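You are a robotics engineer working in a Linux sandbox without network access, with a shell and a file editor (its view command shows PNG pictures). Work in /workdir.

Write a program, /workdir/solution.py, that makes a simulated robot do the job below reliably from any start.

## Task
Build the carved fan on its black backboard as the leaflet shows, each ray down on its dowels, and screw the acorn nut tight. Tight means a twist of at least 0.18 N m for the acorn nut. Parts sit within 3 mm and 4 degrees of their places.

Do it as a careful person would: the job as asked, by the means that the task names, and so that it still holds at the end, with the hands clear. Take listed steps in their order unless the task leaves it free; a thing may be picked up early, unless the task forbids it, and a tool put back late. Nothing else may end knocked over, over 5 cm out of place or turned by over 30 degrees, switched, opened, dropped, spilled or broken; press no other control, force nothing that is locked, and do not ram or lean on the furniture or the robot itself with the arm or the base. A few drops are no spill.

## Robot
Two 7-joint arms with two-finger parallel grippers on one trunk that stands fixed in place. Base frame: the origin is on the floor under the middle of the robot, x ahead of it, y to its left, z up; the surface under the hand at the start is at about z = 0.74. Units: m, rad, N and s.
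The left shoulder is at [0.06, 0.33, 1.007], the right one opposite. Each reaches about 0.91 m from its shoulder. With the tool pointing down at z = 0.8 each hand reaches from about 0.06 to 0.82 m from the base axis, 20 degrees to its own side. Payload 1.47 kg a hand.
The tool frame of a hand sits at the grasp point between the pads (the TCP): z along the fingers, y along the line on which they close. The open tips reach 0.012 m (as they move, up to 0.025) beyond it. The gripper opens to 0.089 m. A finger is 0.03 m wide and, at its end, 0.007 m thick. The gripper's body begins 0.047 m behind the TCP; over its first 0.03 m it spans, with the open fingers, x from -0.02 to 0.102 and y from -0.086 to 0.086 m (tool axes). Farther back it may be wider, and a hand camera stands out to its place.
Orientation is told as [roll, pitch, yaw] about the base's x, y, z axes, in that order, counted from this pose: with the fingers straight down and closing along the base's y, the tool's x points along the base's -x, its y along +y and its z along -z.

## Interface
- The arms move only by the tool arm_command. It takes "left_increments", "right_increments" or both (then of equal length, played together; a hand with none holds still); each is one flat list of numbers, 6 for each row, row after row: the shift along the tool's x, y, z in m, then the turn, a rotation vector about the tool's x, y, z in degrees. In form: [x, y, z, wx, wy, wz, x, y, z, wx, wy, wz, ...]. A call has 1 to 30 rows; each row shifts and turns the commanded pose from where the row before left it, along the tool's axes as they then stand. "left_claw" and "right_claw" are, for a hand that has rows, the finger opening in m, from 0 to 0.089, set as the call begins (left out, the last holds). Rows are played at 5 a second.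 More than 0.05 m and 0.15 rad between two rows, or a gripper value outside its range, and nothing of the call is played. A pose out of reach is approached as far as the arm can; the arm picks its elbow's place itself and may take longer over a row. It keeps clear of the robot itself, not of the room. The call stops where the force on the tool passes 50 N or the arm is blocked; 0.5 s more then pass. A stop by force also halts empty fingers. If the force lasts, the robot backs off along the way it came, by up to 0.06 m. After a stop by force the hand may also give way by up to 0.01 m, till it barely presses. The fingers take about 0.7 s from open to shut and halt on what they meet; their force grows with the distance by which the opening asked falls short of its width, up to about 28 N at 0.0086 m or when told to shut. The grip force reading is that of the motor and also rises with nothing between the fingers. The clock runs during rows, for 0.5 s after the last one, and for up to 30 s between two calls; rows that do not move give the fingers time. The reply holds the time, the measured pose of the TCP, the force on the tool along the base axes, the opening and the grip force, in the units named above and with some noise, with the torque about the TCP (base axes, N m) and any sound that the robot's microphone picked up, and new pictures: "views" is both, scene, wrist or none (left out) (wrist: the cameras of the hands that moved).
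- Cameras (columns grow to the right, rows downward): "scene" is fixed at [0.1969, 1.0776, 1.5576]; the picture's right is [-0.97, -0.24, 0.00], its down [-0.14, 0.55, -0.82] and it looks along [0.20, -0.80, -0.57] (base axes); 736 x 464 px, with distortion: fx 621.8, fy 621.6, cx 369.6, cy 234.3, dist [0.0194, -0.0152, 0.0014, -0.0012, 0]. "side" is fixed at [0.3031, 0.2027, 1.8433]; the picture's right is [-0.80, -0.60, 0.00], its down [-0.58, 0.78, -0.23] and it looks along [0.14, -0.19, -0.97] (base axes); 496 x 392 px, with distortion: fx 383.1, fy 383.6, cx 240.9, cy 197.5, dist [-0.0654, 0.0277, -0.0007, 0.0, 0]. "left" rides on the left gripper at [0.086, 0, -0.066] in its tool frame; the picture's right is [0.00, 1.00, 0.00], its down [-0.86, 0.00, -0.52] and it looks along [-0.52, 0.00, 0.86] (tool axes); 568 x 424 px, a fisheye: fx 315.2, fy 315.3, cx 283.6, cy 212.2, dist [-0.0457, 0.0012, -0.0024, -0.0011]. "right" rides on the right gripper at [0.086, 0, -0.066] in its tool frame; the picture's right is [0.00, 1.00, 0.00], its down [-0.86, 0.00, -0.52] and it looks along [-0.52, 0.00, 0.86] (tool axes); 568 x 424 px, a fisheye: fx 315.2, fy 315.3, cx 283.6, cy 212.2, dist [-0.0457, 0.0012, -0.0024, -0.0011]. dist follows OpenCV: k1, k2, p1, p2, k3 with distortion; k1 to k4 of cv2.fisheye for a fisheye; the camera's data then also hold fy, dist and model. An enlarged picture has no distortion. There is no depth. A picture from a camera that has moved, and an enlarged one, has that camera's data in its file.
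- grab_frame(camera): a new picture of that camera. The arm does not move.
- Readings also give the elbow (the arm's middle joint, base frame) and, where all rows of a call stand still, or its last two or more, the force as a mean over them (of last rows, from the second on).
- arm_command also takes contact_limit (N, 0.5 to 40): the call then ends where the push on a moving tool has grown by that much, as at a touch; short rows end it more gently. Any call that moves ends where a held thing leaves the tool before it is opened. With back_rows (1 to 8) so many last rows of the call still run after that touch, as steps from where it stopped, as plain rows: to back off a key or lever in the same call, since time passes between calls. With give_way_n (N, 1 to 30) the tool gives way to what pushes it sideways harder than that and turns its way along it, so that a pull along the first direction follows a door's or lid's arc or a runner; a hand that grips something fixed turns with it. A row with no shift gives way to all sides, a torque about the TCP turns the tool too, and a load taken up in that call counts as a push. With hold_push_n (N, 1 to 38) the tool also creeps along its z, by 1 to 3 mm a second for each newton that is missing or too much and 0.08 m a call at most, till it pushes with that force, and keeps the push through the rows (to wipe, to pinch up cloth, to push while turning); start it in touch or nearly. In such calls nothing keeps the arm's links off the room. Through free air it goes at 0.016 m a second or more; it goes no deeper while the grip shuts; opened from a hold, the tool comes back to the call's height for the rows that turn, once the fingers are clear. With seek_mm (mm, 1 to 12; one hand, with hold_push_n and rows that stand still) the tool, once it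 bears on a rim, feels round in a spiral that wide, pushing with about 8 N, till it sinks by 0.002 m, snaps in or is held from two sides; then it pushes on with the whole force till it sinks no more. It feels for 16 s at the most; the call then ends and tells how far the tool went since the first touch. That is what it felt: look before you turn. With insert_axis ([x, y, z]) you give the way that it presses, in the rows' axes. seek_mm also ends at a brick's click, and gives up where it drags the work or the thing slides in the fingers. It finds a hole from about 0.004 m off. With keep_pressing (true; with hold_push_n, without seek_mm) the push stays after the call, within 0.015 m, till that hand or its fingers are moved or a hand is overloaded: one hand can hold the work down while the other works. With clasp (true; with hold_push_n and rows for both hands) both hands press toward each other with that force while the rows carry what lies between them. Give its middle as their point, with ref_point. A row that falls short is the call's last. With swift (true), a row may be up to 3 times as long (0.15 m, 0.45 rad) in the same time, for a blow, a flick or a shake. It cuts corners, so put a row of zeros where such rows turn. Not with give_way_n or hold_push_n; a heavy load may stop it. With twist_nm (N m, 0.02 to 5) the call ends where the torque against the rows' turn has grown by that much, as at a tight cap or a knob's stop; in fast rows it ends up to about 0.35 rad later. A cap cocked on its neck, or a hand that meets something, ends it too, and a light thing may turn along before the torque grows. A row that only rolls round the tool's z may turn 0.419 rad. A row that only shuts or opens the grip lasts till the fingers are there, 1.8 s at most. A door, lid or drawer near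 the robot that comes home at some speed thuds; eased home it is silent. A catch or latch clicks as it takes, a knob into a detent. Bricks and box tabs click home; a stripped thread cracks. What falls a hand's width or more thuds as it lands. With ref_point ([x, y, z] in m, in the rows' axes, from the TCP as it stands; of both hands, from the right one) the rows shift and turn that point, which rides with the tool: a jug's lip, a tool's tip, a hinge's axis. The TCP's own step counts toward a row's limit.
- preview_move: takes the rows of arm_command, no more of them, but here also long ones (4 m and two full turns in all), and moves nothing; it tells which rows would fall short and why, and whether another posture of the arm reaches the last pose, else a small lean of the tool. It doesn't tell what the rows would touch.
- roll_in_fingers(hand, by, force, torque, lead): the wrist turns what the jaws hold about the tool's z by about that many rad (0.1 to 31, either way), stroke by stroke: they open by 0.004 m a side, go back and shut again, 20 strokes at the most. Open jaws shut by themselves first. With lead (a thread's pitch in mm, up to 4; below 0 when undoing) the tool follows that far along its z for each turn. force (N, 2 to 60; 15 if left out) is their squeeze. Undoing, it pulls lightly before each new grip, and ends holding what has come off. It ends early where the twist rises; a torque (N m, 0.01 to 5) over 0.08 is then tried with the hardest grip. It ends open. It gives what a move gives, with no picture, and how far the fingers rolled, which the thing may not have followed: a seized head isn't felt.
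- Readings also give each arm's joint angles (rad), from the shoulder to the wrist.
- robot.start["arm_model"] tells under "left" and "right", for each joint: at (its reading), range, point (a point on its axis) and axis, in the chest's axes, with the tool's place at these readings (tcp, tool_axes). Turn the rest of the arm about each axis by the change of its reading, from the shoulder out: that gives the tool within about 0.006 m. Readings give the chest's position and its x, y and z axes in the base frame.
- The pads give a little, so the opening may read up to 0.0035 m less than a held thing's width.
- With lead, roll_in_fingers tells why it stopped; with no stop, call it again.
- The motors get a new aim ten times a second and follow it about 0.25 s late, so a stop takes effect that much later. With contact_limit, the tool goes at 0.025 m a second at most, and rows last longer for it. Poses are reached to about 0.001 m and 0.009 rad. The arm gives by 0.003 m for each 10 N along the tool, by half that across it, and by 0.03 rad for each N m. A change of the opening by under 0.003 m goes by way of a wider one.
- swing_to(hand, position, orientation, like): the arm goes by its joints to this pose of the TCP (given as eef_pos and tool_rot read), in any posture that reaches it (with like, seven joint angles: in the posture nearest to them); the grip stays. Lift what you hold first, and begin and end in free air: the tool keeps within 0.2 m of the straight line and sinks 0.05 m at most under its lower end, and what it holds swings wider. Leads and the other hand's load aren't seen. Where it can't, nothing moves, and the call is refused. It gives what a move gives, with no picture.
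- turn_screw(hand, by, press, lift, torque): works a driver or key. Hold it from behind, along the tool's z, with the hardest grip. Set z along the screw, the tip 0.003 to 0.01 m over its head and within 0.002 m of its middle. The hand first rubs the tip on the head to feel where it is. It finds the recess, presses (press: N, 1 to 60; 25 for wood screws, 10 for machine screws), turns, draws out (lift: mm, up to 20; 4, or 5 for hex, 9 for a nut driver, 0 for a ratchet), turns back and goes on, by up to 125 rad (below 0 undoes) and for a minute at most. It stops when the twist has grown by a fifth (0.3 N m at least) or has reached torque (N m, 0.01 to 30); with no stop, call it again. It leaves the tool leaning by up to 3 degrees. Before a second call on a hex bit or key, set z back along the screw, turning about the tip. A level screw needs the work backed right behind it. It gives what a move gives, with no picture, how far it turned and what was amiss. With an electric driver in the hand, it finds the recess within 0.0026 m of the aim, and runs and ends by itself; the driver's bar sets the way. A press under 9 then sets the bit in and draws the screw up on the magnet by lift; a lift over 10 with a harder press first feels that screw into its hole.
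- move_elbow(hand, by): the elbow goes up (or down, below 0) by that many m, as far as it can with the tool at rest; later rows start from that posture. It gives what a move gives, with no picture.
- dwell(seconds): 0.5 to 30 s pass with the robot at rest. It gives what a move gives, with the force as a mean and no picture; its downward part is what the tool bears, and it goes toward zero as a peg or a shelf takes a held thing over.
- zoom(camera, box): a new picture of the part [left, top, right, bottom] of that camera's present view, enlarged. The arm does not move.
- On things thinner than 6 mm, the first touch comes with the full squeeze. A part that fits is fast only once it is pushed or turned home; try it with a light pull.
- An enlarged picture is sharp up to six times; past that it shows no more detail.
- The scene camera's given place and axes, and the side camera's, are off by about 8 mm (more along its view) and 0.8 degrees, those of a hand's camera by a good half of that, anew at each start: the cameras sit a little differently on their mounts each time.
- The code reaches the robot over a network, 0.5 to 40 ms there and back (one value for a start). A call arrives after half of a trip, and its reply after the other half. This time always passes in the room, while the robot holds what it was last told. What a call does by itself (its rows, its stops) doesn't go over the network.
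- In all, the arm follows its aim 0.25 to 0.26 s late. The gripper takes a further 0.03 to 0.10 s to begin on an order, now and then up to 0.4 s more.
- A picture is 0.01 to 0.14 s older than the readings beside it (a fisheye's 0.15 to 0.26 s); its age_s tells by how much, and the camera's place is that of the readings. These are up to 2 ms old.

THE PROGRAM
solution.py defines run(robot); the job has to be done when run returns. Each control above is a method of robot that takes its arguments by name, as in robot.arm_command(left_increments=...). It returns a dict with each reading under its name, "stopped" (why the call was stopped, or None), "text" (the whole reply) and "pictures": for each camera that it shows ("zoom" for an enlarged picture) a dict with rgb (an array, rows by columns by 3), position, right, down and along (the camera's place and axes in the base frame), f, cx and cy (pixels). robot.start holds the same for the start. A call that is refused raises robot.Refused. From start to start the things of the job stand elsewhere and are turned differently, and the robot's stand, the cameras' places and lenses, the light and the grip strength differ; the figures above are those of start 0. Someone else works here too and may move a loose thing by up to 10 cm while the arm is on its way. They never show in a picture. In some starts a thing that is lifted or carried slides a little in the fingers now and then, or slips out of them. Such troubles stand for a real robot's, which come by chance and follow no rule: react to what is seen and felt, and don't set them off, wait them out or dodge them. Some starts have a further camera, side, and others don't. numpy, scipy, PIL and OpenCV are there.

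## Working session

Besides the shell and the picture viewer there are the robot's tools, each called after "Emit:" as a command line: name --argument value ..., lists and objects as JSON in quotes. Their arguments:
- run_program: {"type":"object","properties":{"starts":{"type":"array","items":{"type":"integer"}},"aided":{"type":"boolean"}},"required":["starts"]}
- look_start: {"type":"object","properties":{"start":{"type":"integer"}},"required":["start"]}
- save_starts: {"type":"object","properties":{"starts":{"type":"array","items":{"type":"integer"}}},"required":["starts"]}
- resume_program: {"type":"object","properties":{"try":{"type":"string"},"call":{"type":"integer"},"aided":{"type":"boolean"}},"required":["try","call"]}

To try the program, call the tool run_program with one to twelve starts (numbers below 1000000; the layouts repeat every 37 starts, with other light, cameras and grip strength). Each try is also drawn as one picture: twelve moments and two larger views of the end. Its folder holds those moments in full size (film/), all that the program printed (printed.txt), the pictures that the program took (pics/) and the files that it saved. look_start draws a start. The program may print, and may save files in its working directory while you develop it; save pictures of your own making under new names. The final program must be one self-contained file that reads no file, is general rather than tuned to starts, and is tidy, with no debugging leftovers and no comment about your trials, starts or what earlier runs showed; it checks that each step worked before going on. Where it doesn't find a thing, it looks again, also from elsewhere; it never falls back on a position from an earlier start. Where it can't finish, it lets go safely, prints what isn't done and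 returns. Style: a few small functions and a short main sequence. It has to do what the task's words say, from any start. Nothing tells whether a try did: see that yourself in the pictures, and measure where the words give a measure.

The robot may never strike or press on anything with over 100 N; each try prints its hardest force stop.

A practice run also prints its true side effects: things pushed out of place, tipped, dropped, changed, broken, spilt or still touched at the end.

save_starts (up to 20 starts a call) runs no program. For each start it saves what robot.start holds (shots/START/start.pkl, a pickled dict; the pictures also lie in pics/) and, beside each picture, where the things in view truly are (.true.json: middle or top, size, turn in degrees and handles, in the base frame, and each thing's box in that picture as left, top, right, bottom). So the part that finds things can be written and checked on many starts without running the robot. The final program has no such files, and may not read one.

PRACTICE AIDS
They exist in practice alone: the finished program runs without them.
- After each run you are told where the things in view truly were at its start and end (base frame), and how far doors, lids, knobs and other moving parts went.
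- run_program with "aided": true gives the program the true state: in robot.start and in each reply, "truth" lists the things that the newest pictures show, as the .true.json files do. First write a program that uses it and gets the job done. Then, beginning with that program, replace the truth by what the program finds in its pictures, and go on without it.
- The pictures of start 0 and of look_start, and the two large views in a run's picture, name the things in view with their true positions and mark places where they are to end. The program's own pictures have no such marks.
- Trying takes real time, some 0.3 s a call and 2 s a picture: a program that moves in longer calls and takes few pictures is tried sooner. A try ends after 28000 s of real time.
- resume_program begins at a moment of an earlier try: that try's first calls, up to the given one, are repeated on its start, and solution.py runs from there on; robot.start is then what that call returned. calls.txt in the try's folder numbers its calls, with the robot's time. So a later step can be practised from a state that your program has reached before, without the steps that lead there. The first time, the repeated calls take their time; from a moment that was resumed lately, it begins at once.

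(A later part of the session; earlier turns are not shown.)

View /workdir/v/a.png

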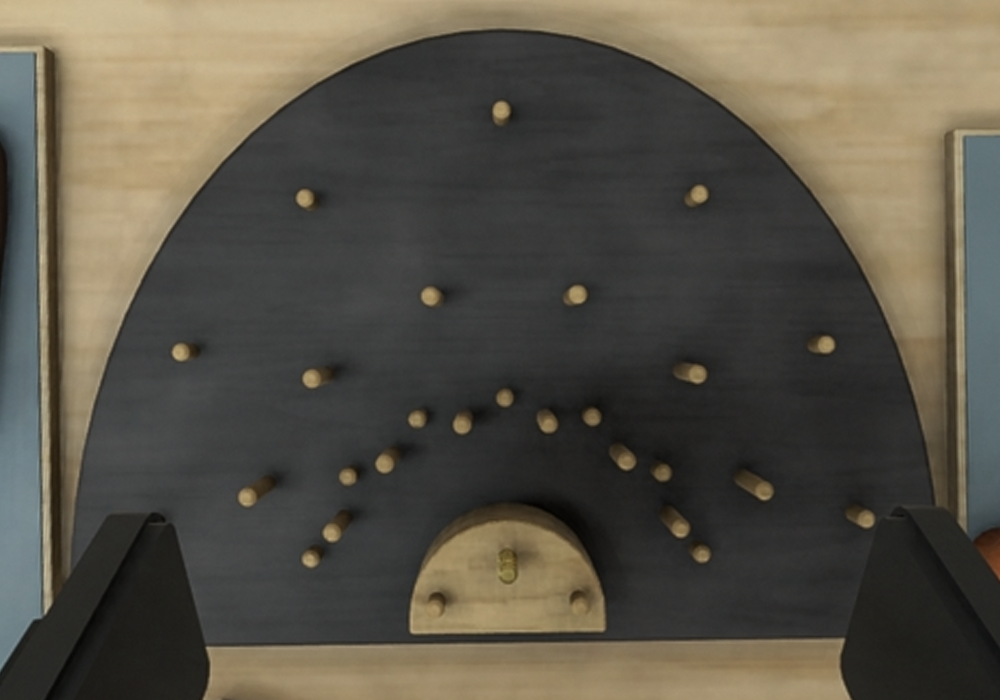

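```bash
cd /workdir; cat > g2.py <<'E'
import pickle,cv2,numpy as np
from scipy.spatial.transform import Rotation as Rot
from scipy.optimize import least_squares
from scipy.ndimage import map_coordinates, gaussian_filter
L=pickle.load(open('runs/005_start0/log.pkl','rb'))
V=[l for l in L if l['tag'] in('board','boss')]
def axes(p):
    u,_,v=np.linalg.svd(np.array([p['right'],p['down'],p['along']]).T); return u@v
def cam(l,c):
    p=l['pic']; A=axes(p); return p['position']+A@c[3:6],A@Rot.from_rotvec(c[:3]).as_matrix()
def proj(l,c,X):
    o,A=cam(l,c); Q=(X-o)@A; p=l['pic']
    return Q[...,:2]/Q[...,2:]*p['f']*(1+c[6])+[p['cx'],p['cy']]
def pol(r,a): return [r*np.cos(np.radians(a)),r*np.sin(np.radians(a))]
D=[[*pol(.070,a),.768] for a in range(-78,79,26)]+[[*pol(.170-.014*abs(a)/26,a),.768] for a in range(-78,79,26)]
D+=[[*pol(.062,a),.782] for a in range(-65,66,26)]+[[*pol(r,a),.782] for a,r in zip(range(-65,66,26),[.094,.098,.103,.103,.098,.094])]
D=np.array(D); D[:,:2]+=[.477,.03]
def tips(l):
    g=l['pic']['rgb'].astype('f4').mean(2); return g
def fit_blobs():
    # coarse: per view homography-free shift by matched filter
    obs=[]
    for k,l in enumerate(V):
        g=tips(l); uv=proj(l,np.zeros(7),D-[0,0,.001]); s=l['pic']['f']/np.linalg.norm(D.mean(0)-l['pic']['position'])*.003
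        f=gaussian_filter(g,s*.6)-gaussian_filter(g,s*1.5); f[gaussian_filter(g,s*3)>100]=0
        best=max((map_coordinates(f,(uv+[a,b])[:,::-1].T,order=1).sum(),a,b) for a in range(-30,31) for b in range(-30,31))
        uv=uv+best[1:]
        for i,q in enumerate(uv):
            x,y=np.round(q).astype(int); r=int(s*1.1)
            if not(r<x<567-r and r<y<567-r): continue
            w=f[y-r:y+r+1,x-r:x+r+1]; j=np.unravel_index(w.argmax(),w.shape)
            if w.max()>12: obs.append((k,i,x-r+j[1],y-r+j[0]))
    return np.array(obs)
H={'left':0,'right':1}
O=fit_blobs()
def res(x):
    C=np.c_[x[:12].reshape(2,6),[0,0]]; P=x[12:].reshape(-1,3); out=[]
    for k,l in enumerate(V):
        o=O[O[:,0]==k]; out.append((proj(l,C[H[l['cam']]],P[o[:,1]])-o[:,2:]).ravel())
    return np.concatenate(out)
s=least_squares(res,np.r_[np.zeros(12),D.ravel()],loss='soft_l1',x_scale=.001)
C=np.c_[s.x[:12].reshape(2,6),[0,0]]; D=s.x[12:].reshape(-1,3)+[0,0,.0015]
print(len(O),np.median(abs(s.fun)),np.round(C*1000,1))
D=np.vstack([D,[[.475,.055,.794],[.475,.005,.794],[.491,.03,.807]]])
def model(S):
    R,rt,ch=S; a=np.linspace(0,2*np.pi,32,endpoint=False); c=np.c_[np.cos(a),np.sin(a),0*a]
    return np.vstack([c*rt,c*R-[0,0,ch],c*R-[0,0,.007]])
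S=np.array([.003,.002,.0015]); pix=np.zeros(2)
for it in range(7):
    M=model(S); E=[]
    for k,l in enumerate(V):
        g=gaussian_filter(np.log(tips(l)+20),.6); c=C[H[l['cam']]]
        for i in range(len(D)):
            uv=proj(l,c,M+D[i])+pix
            if uv.min()<6 or uv.max()>561: continue
            h=cv2.convexHull(uv.astype('f4'),returnPoints=False).ravel(); sc=l['pic']['f']/np.linalg.norm(D[i]-l['pic']['position'])*.001
            for a,b in zip(h,np.roll(h,-1)):
                if a>=64 and b>=64: continue
                d=uv[b]-uv[a]; n=np.array([d[1],-d[0]])/np.linalg.norm(d)
                for t in ([.5] if np.linalg.norm(d)<2*sc else [.2,.5,.8]):
                    q=uv[a]+t*d; w=sc*(1.5 if it<3 else .9); ts=np.linspace(-w,w,21)
                    pr=map_coordinates(np.exp(g),(q+ts[:,None]*n)[:,::-1].T,order=1); gr=-np.gradient(pr,ts); j=gr.argmax()
                    if 1<j<19 and gr[j]>4:
                        ww=np.clip(gr-gr[j]*.6,0,None); E.append((k,i,a,b,t,*(q+(ww@ts/ww.sum())*n),*n))
    E=np.array(E); I=E[:,:4].astype(int)
    def res(x):
        Cc=x[:14].reshape(2,7); M=model(x[14:17]); P=x[19:].reshape(-1,3)
        X=P[I[:,1]]+M[I[:,2]]*(1-E[:,4:5])+M[I[:,3]]*E[:,4:5]; out=np.zeros(len(E))
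        for k,l in enumerate(V):
            m=I[:,0]==k; out[m]=((proj(l,Cc[H[l['cam']]],X[m])+x[17:19]*0-E[m,5:7])*E[m,7:9]).sum(1)
        return out
    s=least_squares(res,np.r_[C.ravel(),S,pix,D.ravel()],loss='soft_l1',f_scale=.3,x_scale=.001,max_nfev=8)
    C=s.x[:14].reshape(2,7); S=s.x[14:17]; D=s.x[19:].reshape(-1,3)
    print(it,len(E),np.median(abs(s.fun)),np.round(S*1000,2))
print(np.round(C*1000,2))
for k in range(len(V)):
    m=I[:,0]==k; print(k,np.round(np.linalg.lstsq(E[m,7:9],s.fun[m],rcond=None)[0],2),end='; ')
A=np.c_[2*D[:7,:2],np.ones(7)]; c=np.linalg.lstsq(A,(D[:7,:2]**2).sum(1),rcond=None)[0][:2]; print('pivot',c)
for d in D: v=d[:2]-c; print('%.2f %.2f z %.2f  xy %.2f %.2f'%(np.hypot(*v)*1000,np.degrees(np.arctan2(v[1],v[0])),d[2]*1000,*(v*1000)))
pickle.dump((C,D,S),open('cal5.pkl','wb'))
E
time python3 g2.py
```

```text
425 0.36046551551037 [[ -4.6   1.7  10.2  -2.9   4.    1.4   0. ]
 [ -6.3 -14.6  -2.1  -3.9  -1.5   7.2   0. ]]
0 8421 0.4179136592748209 [2.7  1.77 1.43]
1 8735 0.3688376700372579 [2.81 1.65 0.99]
2 9123 0.31555148332849675 [ 2.77  1.65 13.8 ]
3 7957 0.2966645027511979 [ 2.77  1.09 14.68]
4 8033 0.2920625827606513 [ 2.78  0.96 14.74]
5 8115 0.28779738526930393 [ 2.78  0.63 15.37]
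6 8090 0.2880313265555387 [ 2.78  0.62 15.42]
[[ -3.65   4.67  12.11  -3.69   4.16   0.65  -0.09]
 [ -9.66 -19.39  -1.28  -2.68  -2.74  -2.07  41.41]]
0 [ 0.22 -0.23]; 1 [-0.27 -0.11]; 2 [-0.27  0.27]; 3 [ 0.07 -0.03]; 4 [-0.2   0.07]; 5 [ 0.27 -0.17]; 6 [0.15 0.01]; 7 [ 0.14 -0.09]; 8 [-0.12  0.21]; 9 [0.05 0.22]; 10 [-0.43 -0.23]; 11 [0.38 0.32]; 12 [ 0.27 -0.56]; 13 [ 0.3  -0.21]; 14 [-0.13 -0.13]; 15 [-0.51  0.2 ]; 16 [-0.33  0.14]; 17 [0.19 0.36]; pivot [0.46784637 0.03091724]
70.14 -78.23 z 782.11  xy 14.31 -68.67
70.11 -52.04 z 782.15  xy 43.12 -55.28
70.18 -26.01 z 782.04  xy 63.08 -30.77
70.15 -0.01 z 781.91  xy 70.15 -0.01
70.12 26.10 z 782.10  xy 62.97 30.85
70.12 52.02 z 782.46  xy 43.15 55.27
70.16 78.16 z 782.69  xy 14.40 68.67
128.22 -78.01 z 784.54  xy 26.63 -125.42
142.42 -52.01 z 784.21  xy 87.66 -112.24
156.44 -26.01 z 784.48  xy 140.59 -68.61
170.55 -0.02 z 784.27  xy 170.55 -0.05
156.40 25.97 z 784.81  xy 140.62 68.48
142.39 51.98 z 784.87  xy 87.71 112.18
128.47 78.03 z 784.71  xy 26.65 125.68
64.14 -65.15 z 795.94  xy 26.96 -58.20
64.13 -39.06 z 796.08  xy 49.80 -40.42
64.13 -12.99 z 796.21  xy 62.48 -14.42
64.12 12.98 z 796.16  xy 62.48 14.40
64.11 39.04 z 796.25  xy 49.80 40.38
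64.13 65.08 z 796.18  xy 27.02 58.16
94.17 -65.03 z 798.49  xy 39.75 -85.37
101.26 -39.04 z 798.49  xy 78.65 -63.78
108.28 -13.01 z 798.54  xy 105.50 -24.37
108.21 13.00 z 798.73  xy 105.44 24.33
101.32 39.04 z 798.65  xy 78.69 63.82
94.36 65.05 z 798.70  xy 39.81 85.56
25.17 74.57 z 809.21  xy 6.70 24.26
23.93 -75.31 z 810.83  xy 6.07 -23.15
20.74 2.55 z 819.36  xy 20.72 0.92
real	1m22.688s
user	1m25.684s
sys	0m4.242s
```

```bash
cd /workdir
cat > base.py <<'E'
import pickle, time
import numpy as np, cv2
from scipy.spatial.transform import Rotation as Rot
R0=np.diag([-1.,1,-1])
def rot(rpy): return Rot.from_euler('xyz',rpy).as_matrix()@R0
class B:
    def __init__(s,robot):
        s.r=robot; s.last=robot.start; s.log=[]; s.aim={h:s.pose(h) for h in('left','right')}
    def pose(s,h): return np.array(s.last[h+'_eef_pos']), rot(s.last[h+'_tool_rot'])
    def cmd(s,**k):
        s.last=s.r.arm_command(**k); return s.last
    def move(s,h,p,R,step=.045,claw=None,still=1,tail=(),tag='',**k):
        p0,Ra=s.aim[h]; p=np.array(p,float)
        w=Rot.from_matrix(Ra.T@R).as_rotvec()
        n=max(1,int(np.ceil(max(np.linalg.norm(p-p0)/step,np.linalg.norm(w)/.14))))
        fr=list(np.arange(n+1)/n)
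        fr=fr[:-1]+[1-t/n for t in tail]+[1]
        rows=[]
        for a,b in zip(fr,fr[1:]):
            Ri=Ra@Rot.from_rotvec(w*a).as_matrix()
            rows+=list(Ri.T@(p-p0)*(b-a))+list(np.degrees(w*(b-a)))
        rows+=[0]*6*still
        if claw is not None: k[h+'_claw']=claw
        r=s.cmd(**{h+'_increments':[float(x) for x in rows]},**k)
        q,Rq=s.pose(h); s.aim[h]=(p,R)
        if r['stopped'] and 'contact_limit' in k:
            d=(p-p0)/np.linalg.norm(p-p0); s.aim[h]=(p0+d*(d@(q-p0)),R)
        print('mv',tag,h[0],r['t'],q,'err',np.round((q-p)*1000,1),np.round(np.degrees(Rot.from_matrix(R.T@Rq).as_rotvec()),2),'F',r[h+'_wrist_force'],r[h+'_width'],r[h+'_finger_force'],(r['stopped'] or '')[:60])
        return r
    def pic(s,cam,box=None,tag=''):
        r=s.r.grab_frame(camera=cam) if box is None else s.r.zoom(camera=cam,box=box)
        p=list(r['pictures'].values())[0]
        s.log.append(dict(tag=tag,cam=cam,box=box,pic=p,read={k:v for k,v in s.last.items() if k not in('pictures','arm_model')},truth=r.get('truth')))
        return p
    def look(b,h,yaw,pitch,C,d,half,tag,roll=0):
        R=Rot.from_euler('z',yaw).as_matrix()@rot([roll,pitch,0])
        ax=R@np.array([-.52,0,.855]); p=np.array(C)-ax*d-R@np.array([.086,0,-.066])
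        r=b.move(h,p,R,still=2)
        return b.pic(h,[283.6-half,212.2-half,283.6+half,212.2+half],tag=tag)
    def save(s,n='log.pkl'): pickle.dump(s.log,open(n,'wb'))
E
cat base.py > solution.py; cat >> solution.py <<'E'
def run(robot):
    b=B(robot); t0=time.time(); g=np.random.default_rng(0)
    b.move('right',[.40,-.35,1.0],rot([0,0,-1.5]))
    for mode in range(3):
      for i in range(5):
        p=np.array([.55,-.25,.9])+g.uniform(-1,1,3)*[.08,.12,.05]; R=rot([0,0,-1.5+g.uniform(-.6,.6)])
        if mode==0:
            b.move('right',p,R,tag='plain')
            b.move('right',p+[0,0,-.001],R,tag='  1mm',still=0)
            b.move('right',p+[0,0,-.002],R,tag='  1mm',still=0)
        if mode==1: b.move('right',p,R,tail=(.5,.2,.05),tag='taper',still=0)
        if mode==2:
            b.move('right',p+[0,0,.01],R,tag='above',still=0)
            b.move('right',p,R,step=.002,tag='  slow',still=0)
    b.move('right',[.40,-.40,1.0],rot([0,0,-1.5]))
    b.move('left',[.45,.25,.95],rot([0,0,1.57]))
    b.move('left',[.45,.25,.95],rot([0,0,3.]))
    b.move('left',[.45,.25,.95],rot([0,0,4.2]))
    b.look('left',4.71,-.65,[.495,.03,.785],.25,50,'side')
    b.look('left',4.71,-.65,[.495,.13,.775],.18,50,'side')
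    b.look('left',4.71,-.65,[.58,.08,.775],.2,50,'side')
    b.move('left',[.45,.3,.9],rot([0,0,4.2]))
    b.move('left',[.48,.288,.83],rot([0,0,np.pi]),claw=.045)
    b.pic('left',[130,60,440,370],'pre')
    b.move('left',[.48,.288,.775],rot([0,0,np.pi]),step=.01)
    b.move('left',[.48,.288,.775],rot([0,0,np.pi]),claw=0,still=3)
    b.move('left',[.48,.288,.85],rot([0,0,np.pi]),step=.02)
    b.pic('left',None,'held'); b.pic('left',[110,40,460,390],'held')
    b.move('left',[.45,.08,1.0],rot([0,0,np.pi]))
    b.look('right',np.pi/2,-1.05,[.42,.08,.98],.27,90,'heldside') if 0 else None
    b.move('right',[.40,-.30,1.0],rot([0,0,0]))
    b.move('right',[.40,-.25,1.0],rot([0,0,1.0]))
    b.look('right',np.pi/2,-1.025,[.43,.08,.985],.27,100,'heldside')
    b.pic('right',[283.6-45,212.2-45,283.6+45,212.2+45],'heldside')
    b.move('left',[.45,.08,1.05],rot([-1.0,0,0])@R0@rot([0,0,np.pi]))
    b.pic('right',None,'under')
    b.pic('right',[150,150,420,420],'under')
    b.save()
E
```

```text
(no output)
```

Emit:
run_program --starts '[0]'

```text
start 0: the program ran to its end; ended at 82 s after 58 calls; force stops 0; side effects: under ray is still touched; picture: runs/006_start0/film.png
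truly, at the start (base frame, m): half-round backboard middle [0.559, 0.03, 0.774], turned -90.0 degrees; shortest walnut ray middle [0.583, 0.227, 0.756], turned 0.0 degrees; short walnut ray middle [0.686, 0.304, 0.751], turned 99.0 degrees; long walnut ray middle [0.437, 0.288, 0.756], turned 0.0 degrees; longest walnut ray middle [0.444, 0.41, 0.756], turned 0.0 degrees; long walnut ray middle [0.437, 0.349, 0.756], turned 0.0 degrees; short walnut ray middle [0.384, 0.089, 0.747], turned -122.0 degrees; shortest walnut ray middle [0.582, 0.317, 0.756], turned 23.0 degrees; short lime ray middle [0.719, -0.313, 0.747], turned 158.0 degrees; middle cherry ray middle [0.365, -0.118, 0.753], turned -42.0 degrees; long lime ray middle [0.536, -0.469, 0.747], turned 25.0 degrees; long lime ray middle [0.384, -0.379, 0.756], turned -65.0 degrees; middle cherry ray middle [0.478, -0.317, 0.756], turned -101.0 degrees; short lime ray middle [0.604, -0.214, 0.756], turned -23.0 degrees; half-round hub middle [0.598, -0.322, 0.755], turned -90.0 degrees; acorn nut middle [0.473, -0.155, 0.765], turned -179.0 degrees
truly, at the end (base frame, m): half-round backboard middle [0.559, 0.03, 0.774], turned -90.0 degrees; shortest walnut ray middle [0.583, 0.227, 0.756], turned 0.0 degrees; short walnut ray middle [0.686, 0.304, 0.751], turned 99.0 degrees; long walnut ray middle [0.407, 0.064, 1.04], turned 1.0 degrees; longest walnut ray middle [0.444, 0.41, 0.756], turned 0.0 degrees; long walnut ray middle [0.437, 0.349, 0.756], turned 0.0 degrees; short walnut ray middle [0.384, 0.089, 0.747], turned -122.0 degrees; shortest walnut ray middle [0.582, 0.317, 0.756], turned 23.0 degrees; short lime ray middle [0.719, -0.313, 0.747], turned 158.0 degrees; middle cherry ray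 middle [0.365, -0.118, 0.753], turned -42.0 degrees; long lime ray middle [0.536, -0.469, 0.747], turned 25.0 degrees; long lime ray middle [0.384, -0.379, 0.756], turned -65.0 degrees; middle cherry ray middle [0.478, -0.317, 0.756], turned -101.0 degrees; short lime ray middle [0.604, -0.214, 0.756], turned -23.0 degrees; half-round hub middle [0.598, -0.322, 0.755], turned -90.0 degrees; acorn nut middle [0.473, -0.155, 0.765], turned -179.0 degrees
2 
mv above r 36.6 [ 0.4838 -0.171   0.9378] err [ 0.4 -0.8 -0.9] [-0.    0.11  0.01] F [-0.1, 0.4, 0.2] 0.0887 0.1 
mv   slow r 38.4 [ 0.4839 -0.1704  0.9291] err [ 0.5 -0.2  0.4] [ 0.06  0.11 -0.04] F [0.1, -0.2, 0.4] 0.0887 0.0 
mv above r 40.1 [ 0.6128 -0.356   0.8903] err [ 2.6 -0.1 -3.3] [ 0.    0.17 -0.1 ] F [0.1, 0.3, -0.2] 0.0887 0.0 
mv   slow r 41.8 [ 0.6108 -0.3561  0.8825] err [ 0.6 -0.2 -1.1] [-0.11  0.17 -0.1 ] F [0.4, 0.5, -0.5] 0.0887 0.1 
mv above r 43.4 [ 0.5416 -0.1816  0.8831] err [-0.5 -2.7  0. ] [-0.11 -0.23  0.25] F [0.0, -0.4, -0.3] 0.0887 0.1 
mv   slow r 45.1 [ 0.5412 -0.1805  0.8726] err [-0.9 -1.6 -0.5] [ 0.11 -0.17  0.08] F [0.5, 0.9, 0.5] 0.0887 0.1 
mv  r 47.4 [ 0.3982 -0.4009  0.997 ] err [-1.8 -0.9 -3. ] [ 0.   -0.11  0.11] F [0.1, -0.6, -0.2] 0.0887 0.0 
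mv  l 50.5 [0.4492 0.2504 0.949 ] err [-0.8  0.4 -1. ] [-0.11 -0.11 -0.34] F [0.5, 0.3, 0.3] 0.0888 0.1 
mv  l 53.5 [0.4503 0.2497 0.9504] err [ 0.3 -0.3  0.4] [-0.17 -0.11 -0.23] F [-0.3, 0.3, 0.7] 0.0888 0.1 
mv  l 56.0 [0.4503 0.2498 0.9505] err [ 0.3 -0.2  0.5] [-0.    0.11  0.05] F [0.0, 0.7, 0.8] 0.0888 0.1 
mv  l 58.1 [0.495  0.1548 0.8764] err [-0.3  0.4  0.4] [-0.09 -0.17  0.04] F [0.1, -0.7, 0.2] 0.0888 0.0 
mv  l 59.5 [0.4966 0.1887 0.8407] err [ 1.5 -0.5  0.3] [-0.09 -0.17  0.04] F [-0.2, 0.1, 0.1] 0.0888 0.0 
mv  l 61.1 [0.5789 0.157  0.8471] err [-1.3 -0.9 -0.6] [-0.09 -0.17  0.04] F [0.2, 0.2, 0.9] 0.0888 0.1 
mv  l 63.1 [0.4484 0.3041 0.8982] err [-1.6  4.1 -1.8] [-0.23 -0.11 -0.07] F [0.0, 0.1, -0.5] 0.0888 0.0 
mv  l 65.6 [0.48   0.2886 0.8307] err [0.  0.6 0.7] [ 0.11 -0.17 -0.02] F [0.3, 0.2, 0.4] 0.0453 0.0 
mv  l 67.6 [0.4806 0.2894 0.7751] err [0.6 1.4 0.1] [ 0.11 -0.29  0.09] F [-0.4, -0.1, 0.6] 0.0453 0.1 
mv  l 69.3 [0.4811 0.2895 0.7754] err [1.1 1.5 0.4] [ 0.17 -0.11  0.09] F [-1.1, -0.3, -0.1] 0.0286 27.3 
mv  l 70.9 [0.4804 0.2881 0.8514] err [0.4 0.1 1.4] [ 0.17 -0.11  0.09] F [0.5, -0.7, -0.6] 0.0286 27.7 
mv  l 72.9 [0.4494 0.0822 1.0026] err [-0.6  2.2  2.6] [ 0.17 -0.11  0.09] F [0.2, -0.2, -0.5] 0.0286 27.2 
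mv  r 75.8 [ 0.3999 -0.3007  1.0006] err [-0.1 -0.7  0.6] [ 0.23 -0.   -0.17] F [-0.1, -0.4, 0.7] 0.0887 0.1 
mv  r 78.2 [ 0.4002 -0.2499  0.9998] err [ 0.2  0.1 -0.2] [ 0.   -0.23  0.11] F [0.1, -0.5, 0.1] 0.0887 0.1 
mv  r 79.7 [ 0.4155 -0.1677  1.012 ] err [-14.5 -78.6 -12.1] [ 8.43 28.11 14.65] F [-0.6, 0.3, 0.3] 0.0887 0.0 
mv  l 82.2 [0.4505 0.081  1.0503] err [0.5 1.  0.3] [-0.11  0.17 -0.11] F [0.9, -0.9, -0.7] 0.0286 27.8
```

```bash
cd /workdir; head -32 runs/006_start0/printed.txt | sed 's/ F .*//' | cut -c1-110; python3 -c "
import pickle,cv2,numpy as np
L=pickle.load(open('runs/006_start0/log.pkl','rb'))
print([ (i,l['tag']) for i,l in enumerate(L)])
I=[cv2.resize(l['pic']['rgb'],(568,568)) for l in L]
I=[I[k] for k in (0,1,2,3,5,8)]
m=np.vstack([np.hstack(I[i:i+3]) for i in range(0,6,3)])
cv2.imwrite('v/a.png',m[:,:,::-1])
"
```

```text
mv  r 3.1 [ 0.4009 -0.3499  0.9988] err [ 0.9  0.1 -1.2] [ 0.   -0.17  0.06]
mv plain r 5.0 [ 0.5731 -0.3056  0.8541] err [ 1.2 -0.3  0. ] [ 0.11 -0.06 -0.18]
mv   1mm r 5.8 [ 0.5721 -0.3056  0.8532] err [ 0.2 -0.3  0.1] [ 0.    0.   -0.18]
mv   1mm r 6.5 [ 0.5721 -0.306   0.851 ] err [ 0.2 -0.7 -1.1] [ 0.11 -0.   -0.18]
mv plain r 8.6 [ 0.5999 -0.1497  0.9124] err [-0.2  1.2  1.7] [-0.17 -0.11  0.14]
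mv   1mm r 9.3 [ 0.6    -0.1511  0.9112] err [-0.1 -0.2  1.5] [-0.23 -0.11  0.19]
mv   1mm r 10.1 [ 0.6    -0.151   0.9091] err [-0.1 -0.1  0.4] [-0.23 -0.11  0.19]
mv plain r 12.2 [ 0.5562 -0.1448  0.9314] err [-0.8  0.8 -0.2] [-0.    0.11  0.19]
mv   1mm r 12.9 [ 0.5564 -0.1448  0.9313] err [-0.6  0.8  0.7] [-0.    0.11  0.07]
mv   1mm r 13.7 [ 0.5564 -0.1447  0.9304] err [-0.6  0.9  0.8] [-0.    0.11  0.07]
mv plain r 15.4 [ 0.6062 -0.3635  0.9237] err [-1.  -1.6  0.7] [ 0.11 -0.11  0.27]
mv   1mm r 16.1 [ 0.6071 -0.3631  0.9214] err [-0.1 -1.2 -0.6] [ 0.11 -0.11  0.27]
mv   1mm r 16.9 [ 0.607  -0.363   0.9216] err [-0.2 -1.1  0.6] [ 0.11 -0.11  0.27]
mv plain r 18.4 [ 0.6082 -0.2382  0.8795] err [ 0.1  1.8 -0.5] [-0.11  0.   -0.27]
mv   1mm r 19.1 [ 0.6082 -0.2385  0.8797] err [0.1 1.5 0.7] [-0.11  0.   -0.16]
mv   1mm r 19.8 [ 0.6085 -0.2384  0.8785] err [0.4 1.6 0.5] [-0.11  0.   -0.16]
mv taper r 21.8 [ 0.474  -0.3384  0.9157] err [-0.5  1.8 -1.4] [0.   0.   0.09]
mv taper r 23.5 [ 0.5681 -0.2778  0.9501] err [-0.4  0.1  0.4] [ 0.17 -0.11  0.23]
mv taper r 25.9 [ 0.58   -0.2138  0.9194] err [0.3 0.1 0.6] [-0.   -0.29 -0.3 ]
mv taper r 27.6 [ 0.491  -0.1969  0.9034] err [-0.6 -0.1  0.9] [-0.11  0.23 -0.1 ]
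mv taper r 29.1 [ 0.5471 -0.156   0.9452] err [-0.6  0.5  1.8] [0.11 0.   0.19]
mv above r 30.5 [ 0.559  -0.2907  0.9177] err [-2.4  2.1 -1.7] [ 0.17  0.11 -0.43]
mv   slow r 32.2 [ 0.5609 -0.2924  0.9099] err [-0.5  0.4  0.5] [ 0.11 -0.11 -0.26]
mv above r 33.5 [ 0.5321 -0.1562  0.8838] err [-0.6  0.1  1.1] [-0.17 -0.11 -0.07]
mv   slow r 35.3 [ 0.5331 -0.1552  0.8736] err [0.4 1.1 0.9] [-0.17  0.   -0.07]
mv above r 36.6 [ 0.4838 -0.171   0.9378] err [ 0.4 -0.8 -0.9] [-0.    0.11  0.01]
mv   slow r 38.4 [ 0.4839 -0.1704  0.9291] err [ 0.5 -0.2  0.4] [ 0.06  0.11 -0.04]
mv above r 40.1 [ 0.6128 -0.356   0.8903] err [ 2.6 -0.1 -3.3] [ 0.    0.17 -0.1 ]
mv   slow r 41.8 [ 0.6108 -0.3561  0.8825] err [ 0.6 -0.2 -1.1] [-0.11  0.17 -0.1 ]
mv above r 43.4 [ 0.5416 -0.1816  0.8831] err [-0.5 -2.7  0. ] [-0.11 -0.23  0.25]
mv   slow r 45.1 [ 0.5412 -0.1805  0.8726] err [-0.9 -1.6 -0.5] [ 0.11 -0.17  0.08]
mv  r 47.4 [ 0.3982 -0.4009  0.997 ] err [-1.8 -0.9 -3. ] [ 0.   -0.11  0.11]
[(0, 'side'), (1, 'side'), (2, 'side'), (3, 'pre'), (4, 'held'), (5, 'held'), (6, 'heldside'), (7, 'heldside'), (8, 'under'), (9, 'under')]
```

View /workdir/v/a.png

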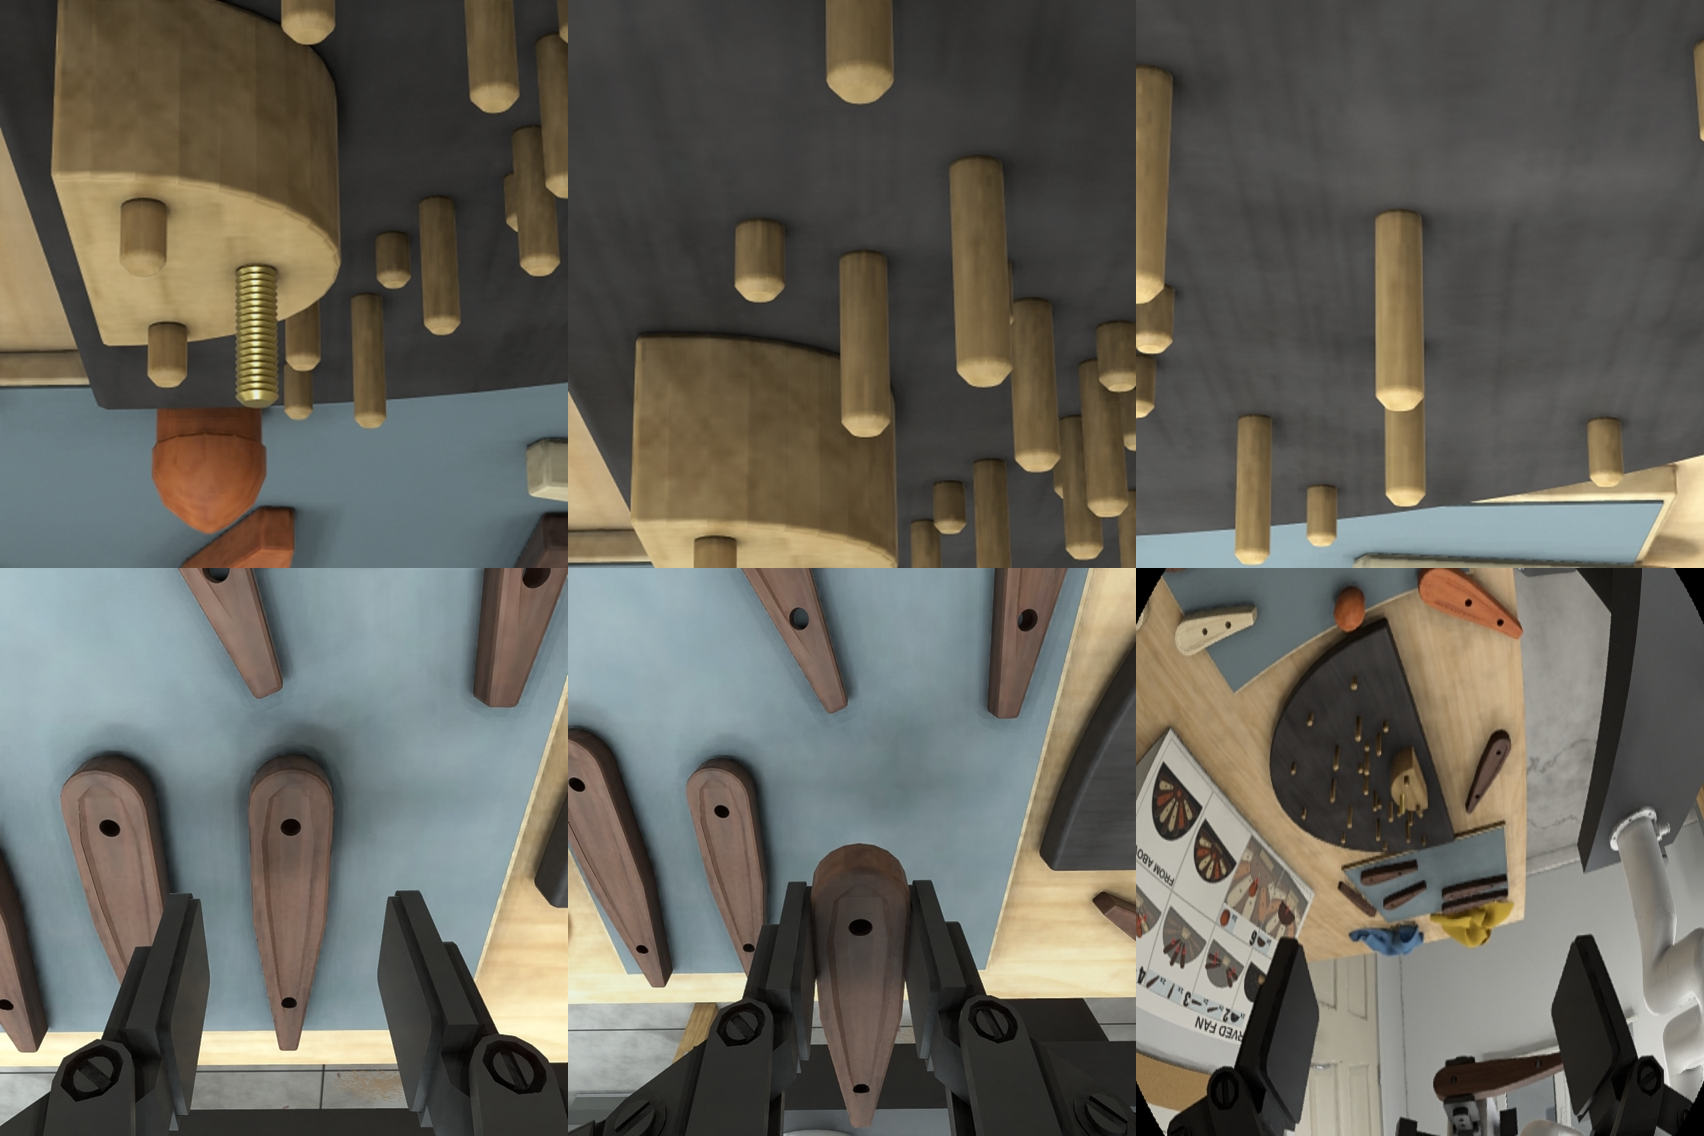

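```bash
cd /workdir
cat > vis0.py <<'E'
import pickle,cv2,numpy as np
from scipy.spatial.transform import Rotation as Rot
from scipy.optimize import least_squares
class V:
    def __init__(s,l):
        p=l['pic']; s.h={'left':0,'right':1}[l['cam']]; s.p=p; s.rgb=p['rgb'].astype('f4')
        u,_,v=np.linalg.svd(np.array([p['right'],p['down'],p['along']]).T); s.A=u@v
    def proj(s,c,X):
        o=s.p['position']+s.A@c[3:6]; A=s.A@Rot.from_rotvec(c[:3]).as_matrix(); Q=(X-o)@A
        return Q[...,:2]/Q[...,2:]*s.p['f']*(1+c[6])+[s.p['cx']+c[7],s.p['cy']+c[8]]
    def ortho(s,c,o,yaw,xs,ys):
        X=np.stack(np.broadcast_arrays(xs[None,:],-ys[:,None],0.),-1)@Rot.from_euler('z',yaw).as_matrix().T+o
        uv=s.proj(c,X).astype('f4'); return cv2.remap(s.p['rgb'],uv[...,0],uv[...,1],cv2.INTER_CUBIC)
def sil(uv,step):
    h=cv2.convexHull(uv.astype('f4'),returnPoints=False).ravel(); h=np.r_[h,h[0]]
    d=np.diff(uv[h],axis=0); l=np.linalg.norm(d,axis=1)+1e-9; c=np.r_[0,np.cumsum(l)]
    t=np.arange(step/2,c[-1],step); k=np.searchsorted(c,t)-1
    return h[k],h[k+1],(t-c[k])/l[k],np.c_[d[k,1],-d[k,0]]/l[k,None]
def search(v,q,n,w,sign=0):
    ts=np.arange(-w,w+.01,.5); g=(q[:,None]+ts[None,:,None]*n[:,None]).astype('f4')
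    pr=cv2.remap(v.rgb,g[...,0],g[...,1],cv2.INTER_LINEAR); d=pr[:,2:]-pr[:,:-2]
    st=np.linalg.norm(d,axis=2) if not sign else -sign*d.mean(2)*1.7
    j=st[:,1:-1].argmax(1)+1; i=np.arange(len(q)); m=st[i,j]
    ww=np.clip(st-.5*m[:,None],0,None)*(abs(np.arange(st.shape[1])-j[:,None])<4)
    off=(ww@ts[1:-1])/(ww.sum(1)+1e-9)
    ok=(m>8)&(m>=st[i,j-1])&(m>=st[i,j+1])&(q.min(1)>w+1)&(q.max(1)<566-w)
    return q+off[:,None]*n,ok
def ring(r,z,n=24):
    a=np.arange(n)*2*np.pi/n; return np.c_[r*np.cos(a),r*np.sin(a),np.full(n,z)]
def pol(r,a): return [r*np.cos(np.radians(a)),r*np.sin(np.radians(a))]
E
cat > g3.py <<'E'
from vis0 import *
L=pickle.load(open('runs/005_start0/log.pkl','rb')); L6=pickle.load(open('runs/006_start0/log.pkl','rb'))
Vs=[V(l) for l in L if l['tag'] in('board','boss')]+[V(l) for l in L6[:3]]
XY=[pol(.070,a) for a in range(-78,79,26)]+[pol(.170-.014*abs(a)/26,a) for a in range(-78,79,26)]+[pol(.064,a) for a in range(-65,66,26)]+[pol(.108-.007*(abs(a)-13)/26,a) for a in range(-65,66,26)]
XY=np.array(XY); cls=np.array([0]*7+[1]*7+[2]*6+[3]*6+[4,5,6])
# x: cal 14, pix 2, board 3, heights 7, shape 3, pins 2, stud 1
x=np.r_[[-4.6,1.7,10.2,-2.9,4,1.4,0],[-6.3,-14.6,-2.1,-3.9,-1.5,7.2,0],0,0,467.8,30.9,0,767,769.5,781,783.5,794,795.5,807,2.9,1.8,1.5,6.4,23.5,20.7]*1e-3
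def cal(x,h): return np.r_[x[7*h:7*h+7],x[14:16]*1000]
def pts(x):
    P=np.vstack([XY,[[x[29],x[30]],[x[29],-x[30]],[x[31],0]]]); P=np.c_[P,x[19:26][cls]]
    M=np.vstack([ring(x[27],0),ring(x[26],-x[28]),ring(x[26],-.007)])
    return (P[:,None]+M)@Rot.from_euler('z',x[18]).as_matrix().T+[x[16],x[17],0]
for it in range(8):
    W=pts(x); E=[]
    for v in Vs:
        c=cal(x,v.h); rows=[]
        for i in range(len(W)):
            uv=v.proj(c,W[i]); sc=v.p['f']/np.linalg.norm(W[i,0]-v.p['position'])*.001
            a,b,t,n=sil(uv,max(1.5,sc*.7)); q=uv[a]+t[:,None]*(uv[b]-uv[a])
            q,ok=search(v,q,n,np.ceil(sc*(1.5 if it<4 else .7))+1,1 if i<26 else 0); ok&=(a<48)|(b<48)
            rows.append(np.c_[a*0+i,a,b,t,q,n][ok])
        E.append(np.vstack(rows))
    def res(x,split=False):
        W=pts(x); out=[]
        for v,e in zip(Vs,E):
            I=e[:,:3].astype(int); X=W[I[:,0],I[:,1]]*(1-e[:,3:4])+W[I[:,0],I[:,2]]*e[:,3:4]
            out.append(((v.proj(cal(x,v.h),X)-e[:,4:6])*e[:,6:8]).sum(1)*np.linalg.norm(X-v.p['position'],axis=1)/v.p['f']*1000)
        return out if split else np.r_[np.concatenate(out),x[[6,13]]*2000,(x[28]-.0015)*3000,x[14:16]*3000]
    s=least_squares(res,x,loss='cauchy',f_scale=.2,x_scale=.001,max_nfev=8); x=s.x
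    print(it,len(s.fun),np.median(abs(s.fun)))
np.set_printoptions(suppress=True,linewidth=200)
print(np.round(x[:16]*1000,2),np.round(x[16:]*1000,2),sep='\n')
for k,(r,e) in enumerate(zip(res(x,1),E)): m=abs(r)<.4; print(k,np.round(np.linalg.lstsq(np.c_[e[m,6:8],np.ones(m.sum())],r[m],rcond=None)[0],2),end='; ')
pickle.dump([cal(x,0),cal(x,1),x],open('cal5.pkl','wb'))
C=[cal(x,0),cal(x,1)]; ims=[]
for k,o,yaw in[(12,(.583,.227,.763),0),(16,(.444,.41,.763),0),(28,(.604,-.214,.763),-23),(32,(.536,-.469,.754),25)]:
    v=V(L[k]); im=v.ortho(C[v.h],np.array(o),np.radians(yaw),np.arange(-850,850)*1e-4,np.arange(-200,200)*1e-4)[::1].copy()
    im=(255*(im/255.)**.7).astype('u1'); im[::100,:]//=2; im[:,50::100]//=2; ims.append(im)
cv2.imwrite('v/a.png',np.vstack(ims)[:,:,::-1])
E
time python3 g3.py
```

```text
0 6951 0.2200985902595443
1 7456 0.20963935658113012
2 7481 0.1984531367575129
3 7296 0.1937783381543597
4 7047 0.17721124303729313
5 7040 0.17773260186363127
6 7037 0.17802264207544236
7 7026 0.17763436058550647
[ -4.57   4.63  11.01  -3.61   3.69   1.49  -0.01  -8.71 -19.37  -0.87  -2.84  -2.57   9.26   0.01   0.04  -0.35]
[468.08  30.82   0.93 768.21 770.76 782.24 784.72 796.17 796.22 807.28   2.89   1.81   1.24   6.03  23.    20.76]
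0 [ 0.11 -0.23  0.07]; 1 [-0.21 -0.11  0.05]; 2 [-0.21  0.13  0.05]; 3 [ 0.07  0.07 -0.  ]; 4 [-0.16  0.    0.02]; 5 [ 0.19 -0.08 -0.03]; 6 [ 0.07 -0.06  0.02]; 7 [ 0.07  0.   -0.02]; 8 [-0.14  0.12 -0.02]; 9 [0.06 0.13 0.  ]; 10 [-0.1   0.07 -0.04]; 11 [ 0.08 -0.06 -0.06]; 12 [ 0.13 -0.28  0.06]; 13 [ 0.13 -0.09 -0.01]; 14 [-0.04 -0.08 -0.03]; 15 [-0.29  0.15  0.02]; 16 [-0.13  0.11  0.01]; 17 [0.08 0.14 0.03]; 18 [-0.05  0.15 -0.1 ]; 19 [-0.01  0.07 -0.08]; 20 [ 0.08  0.14 -0.1 ]; 
real	0m43.191s
user	0m19.033s
sys	0m27.267s
```

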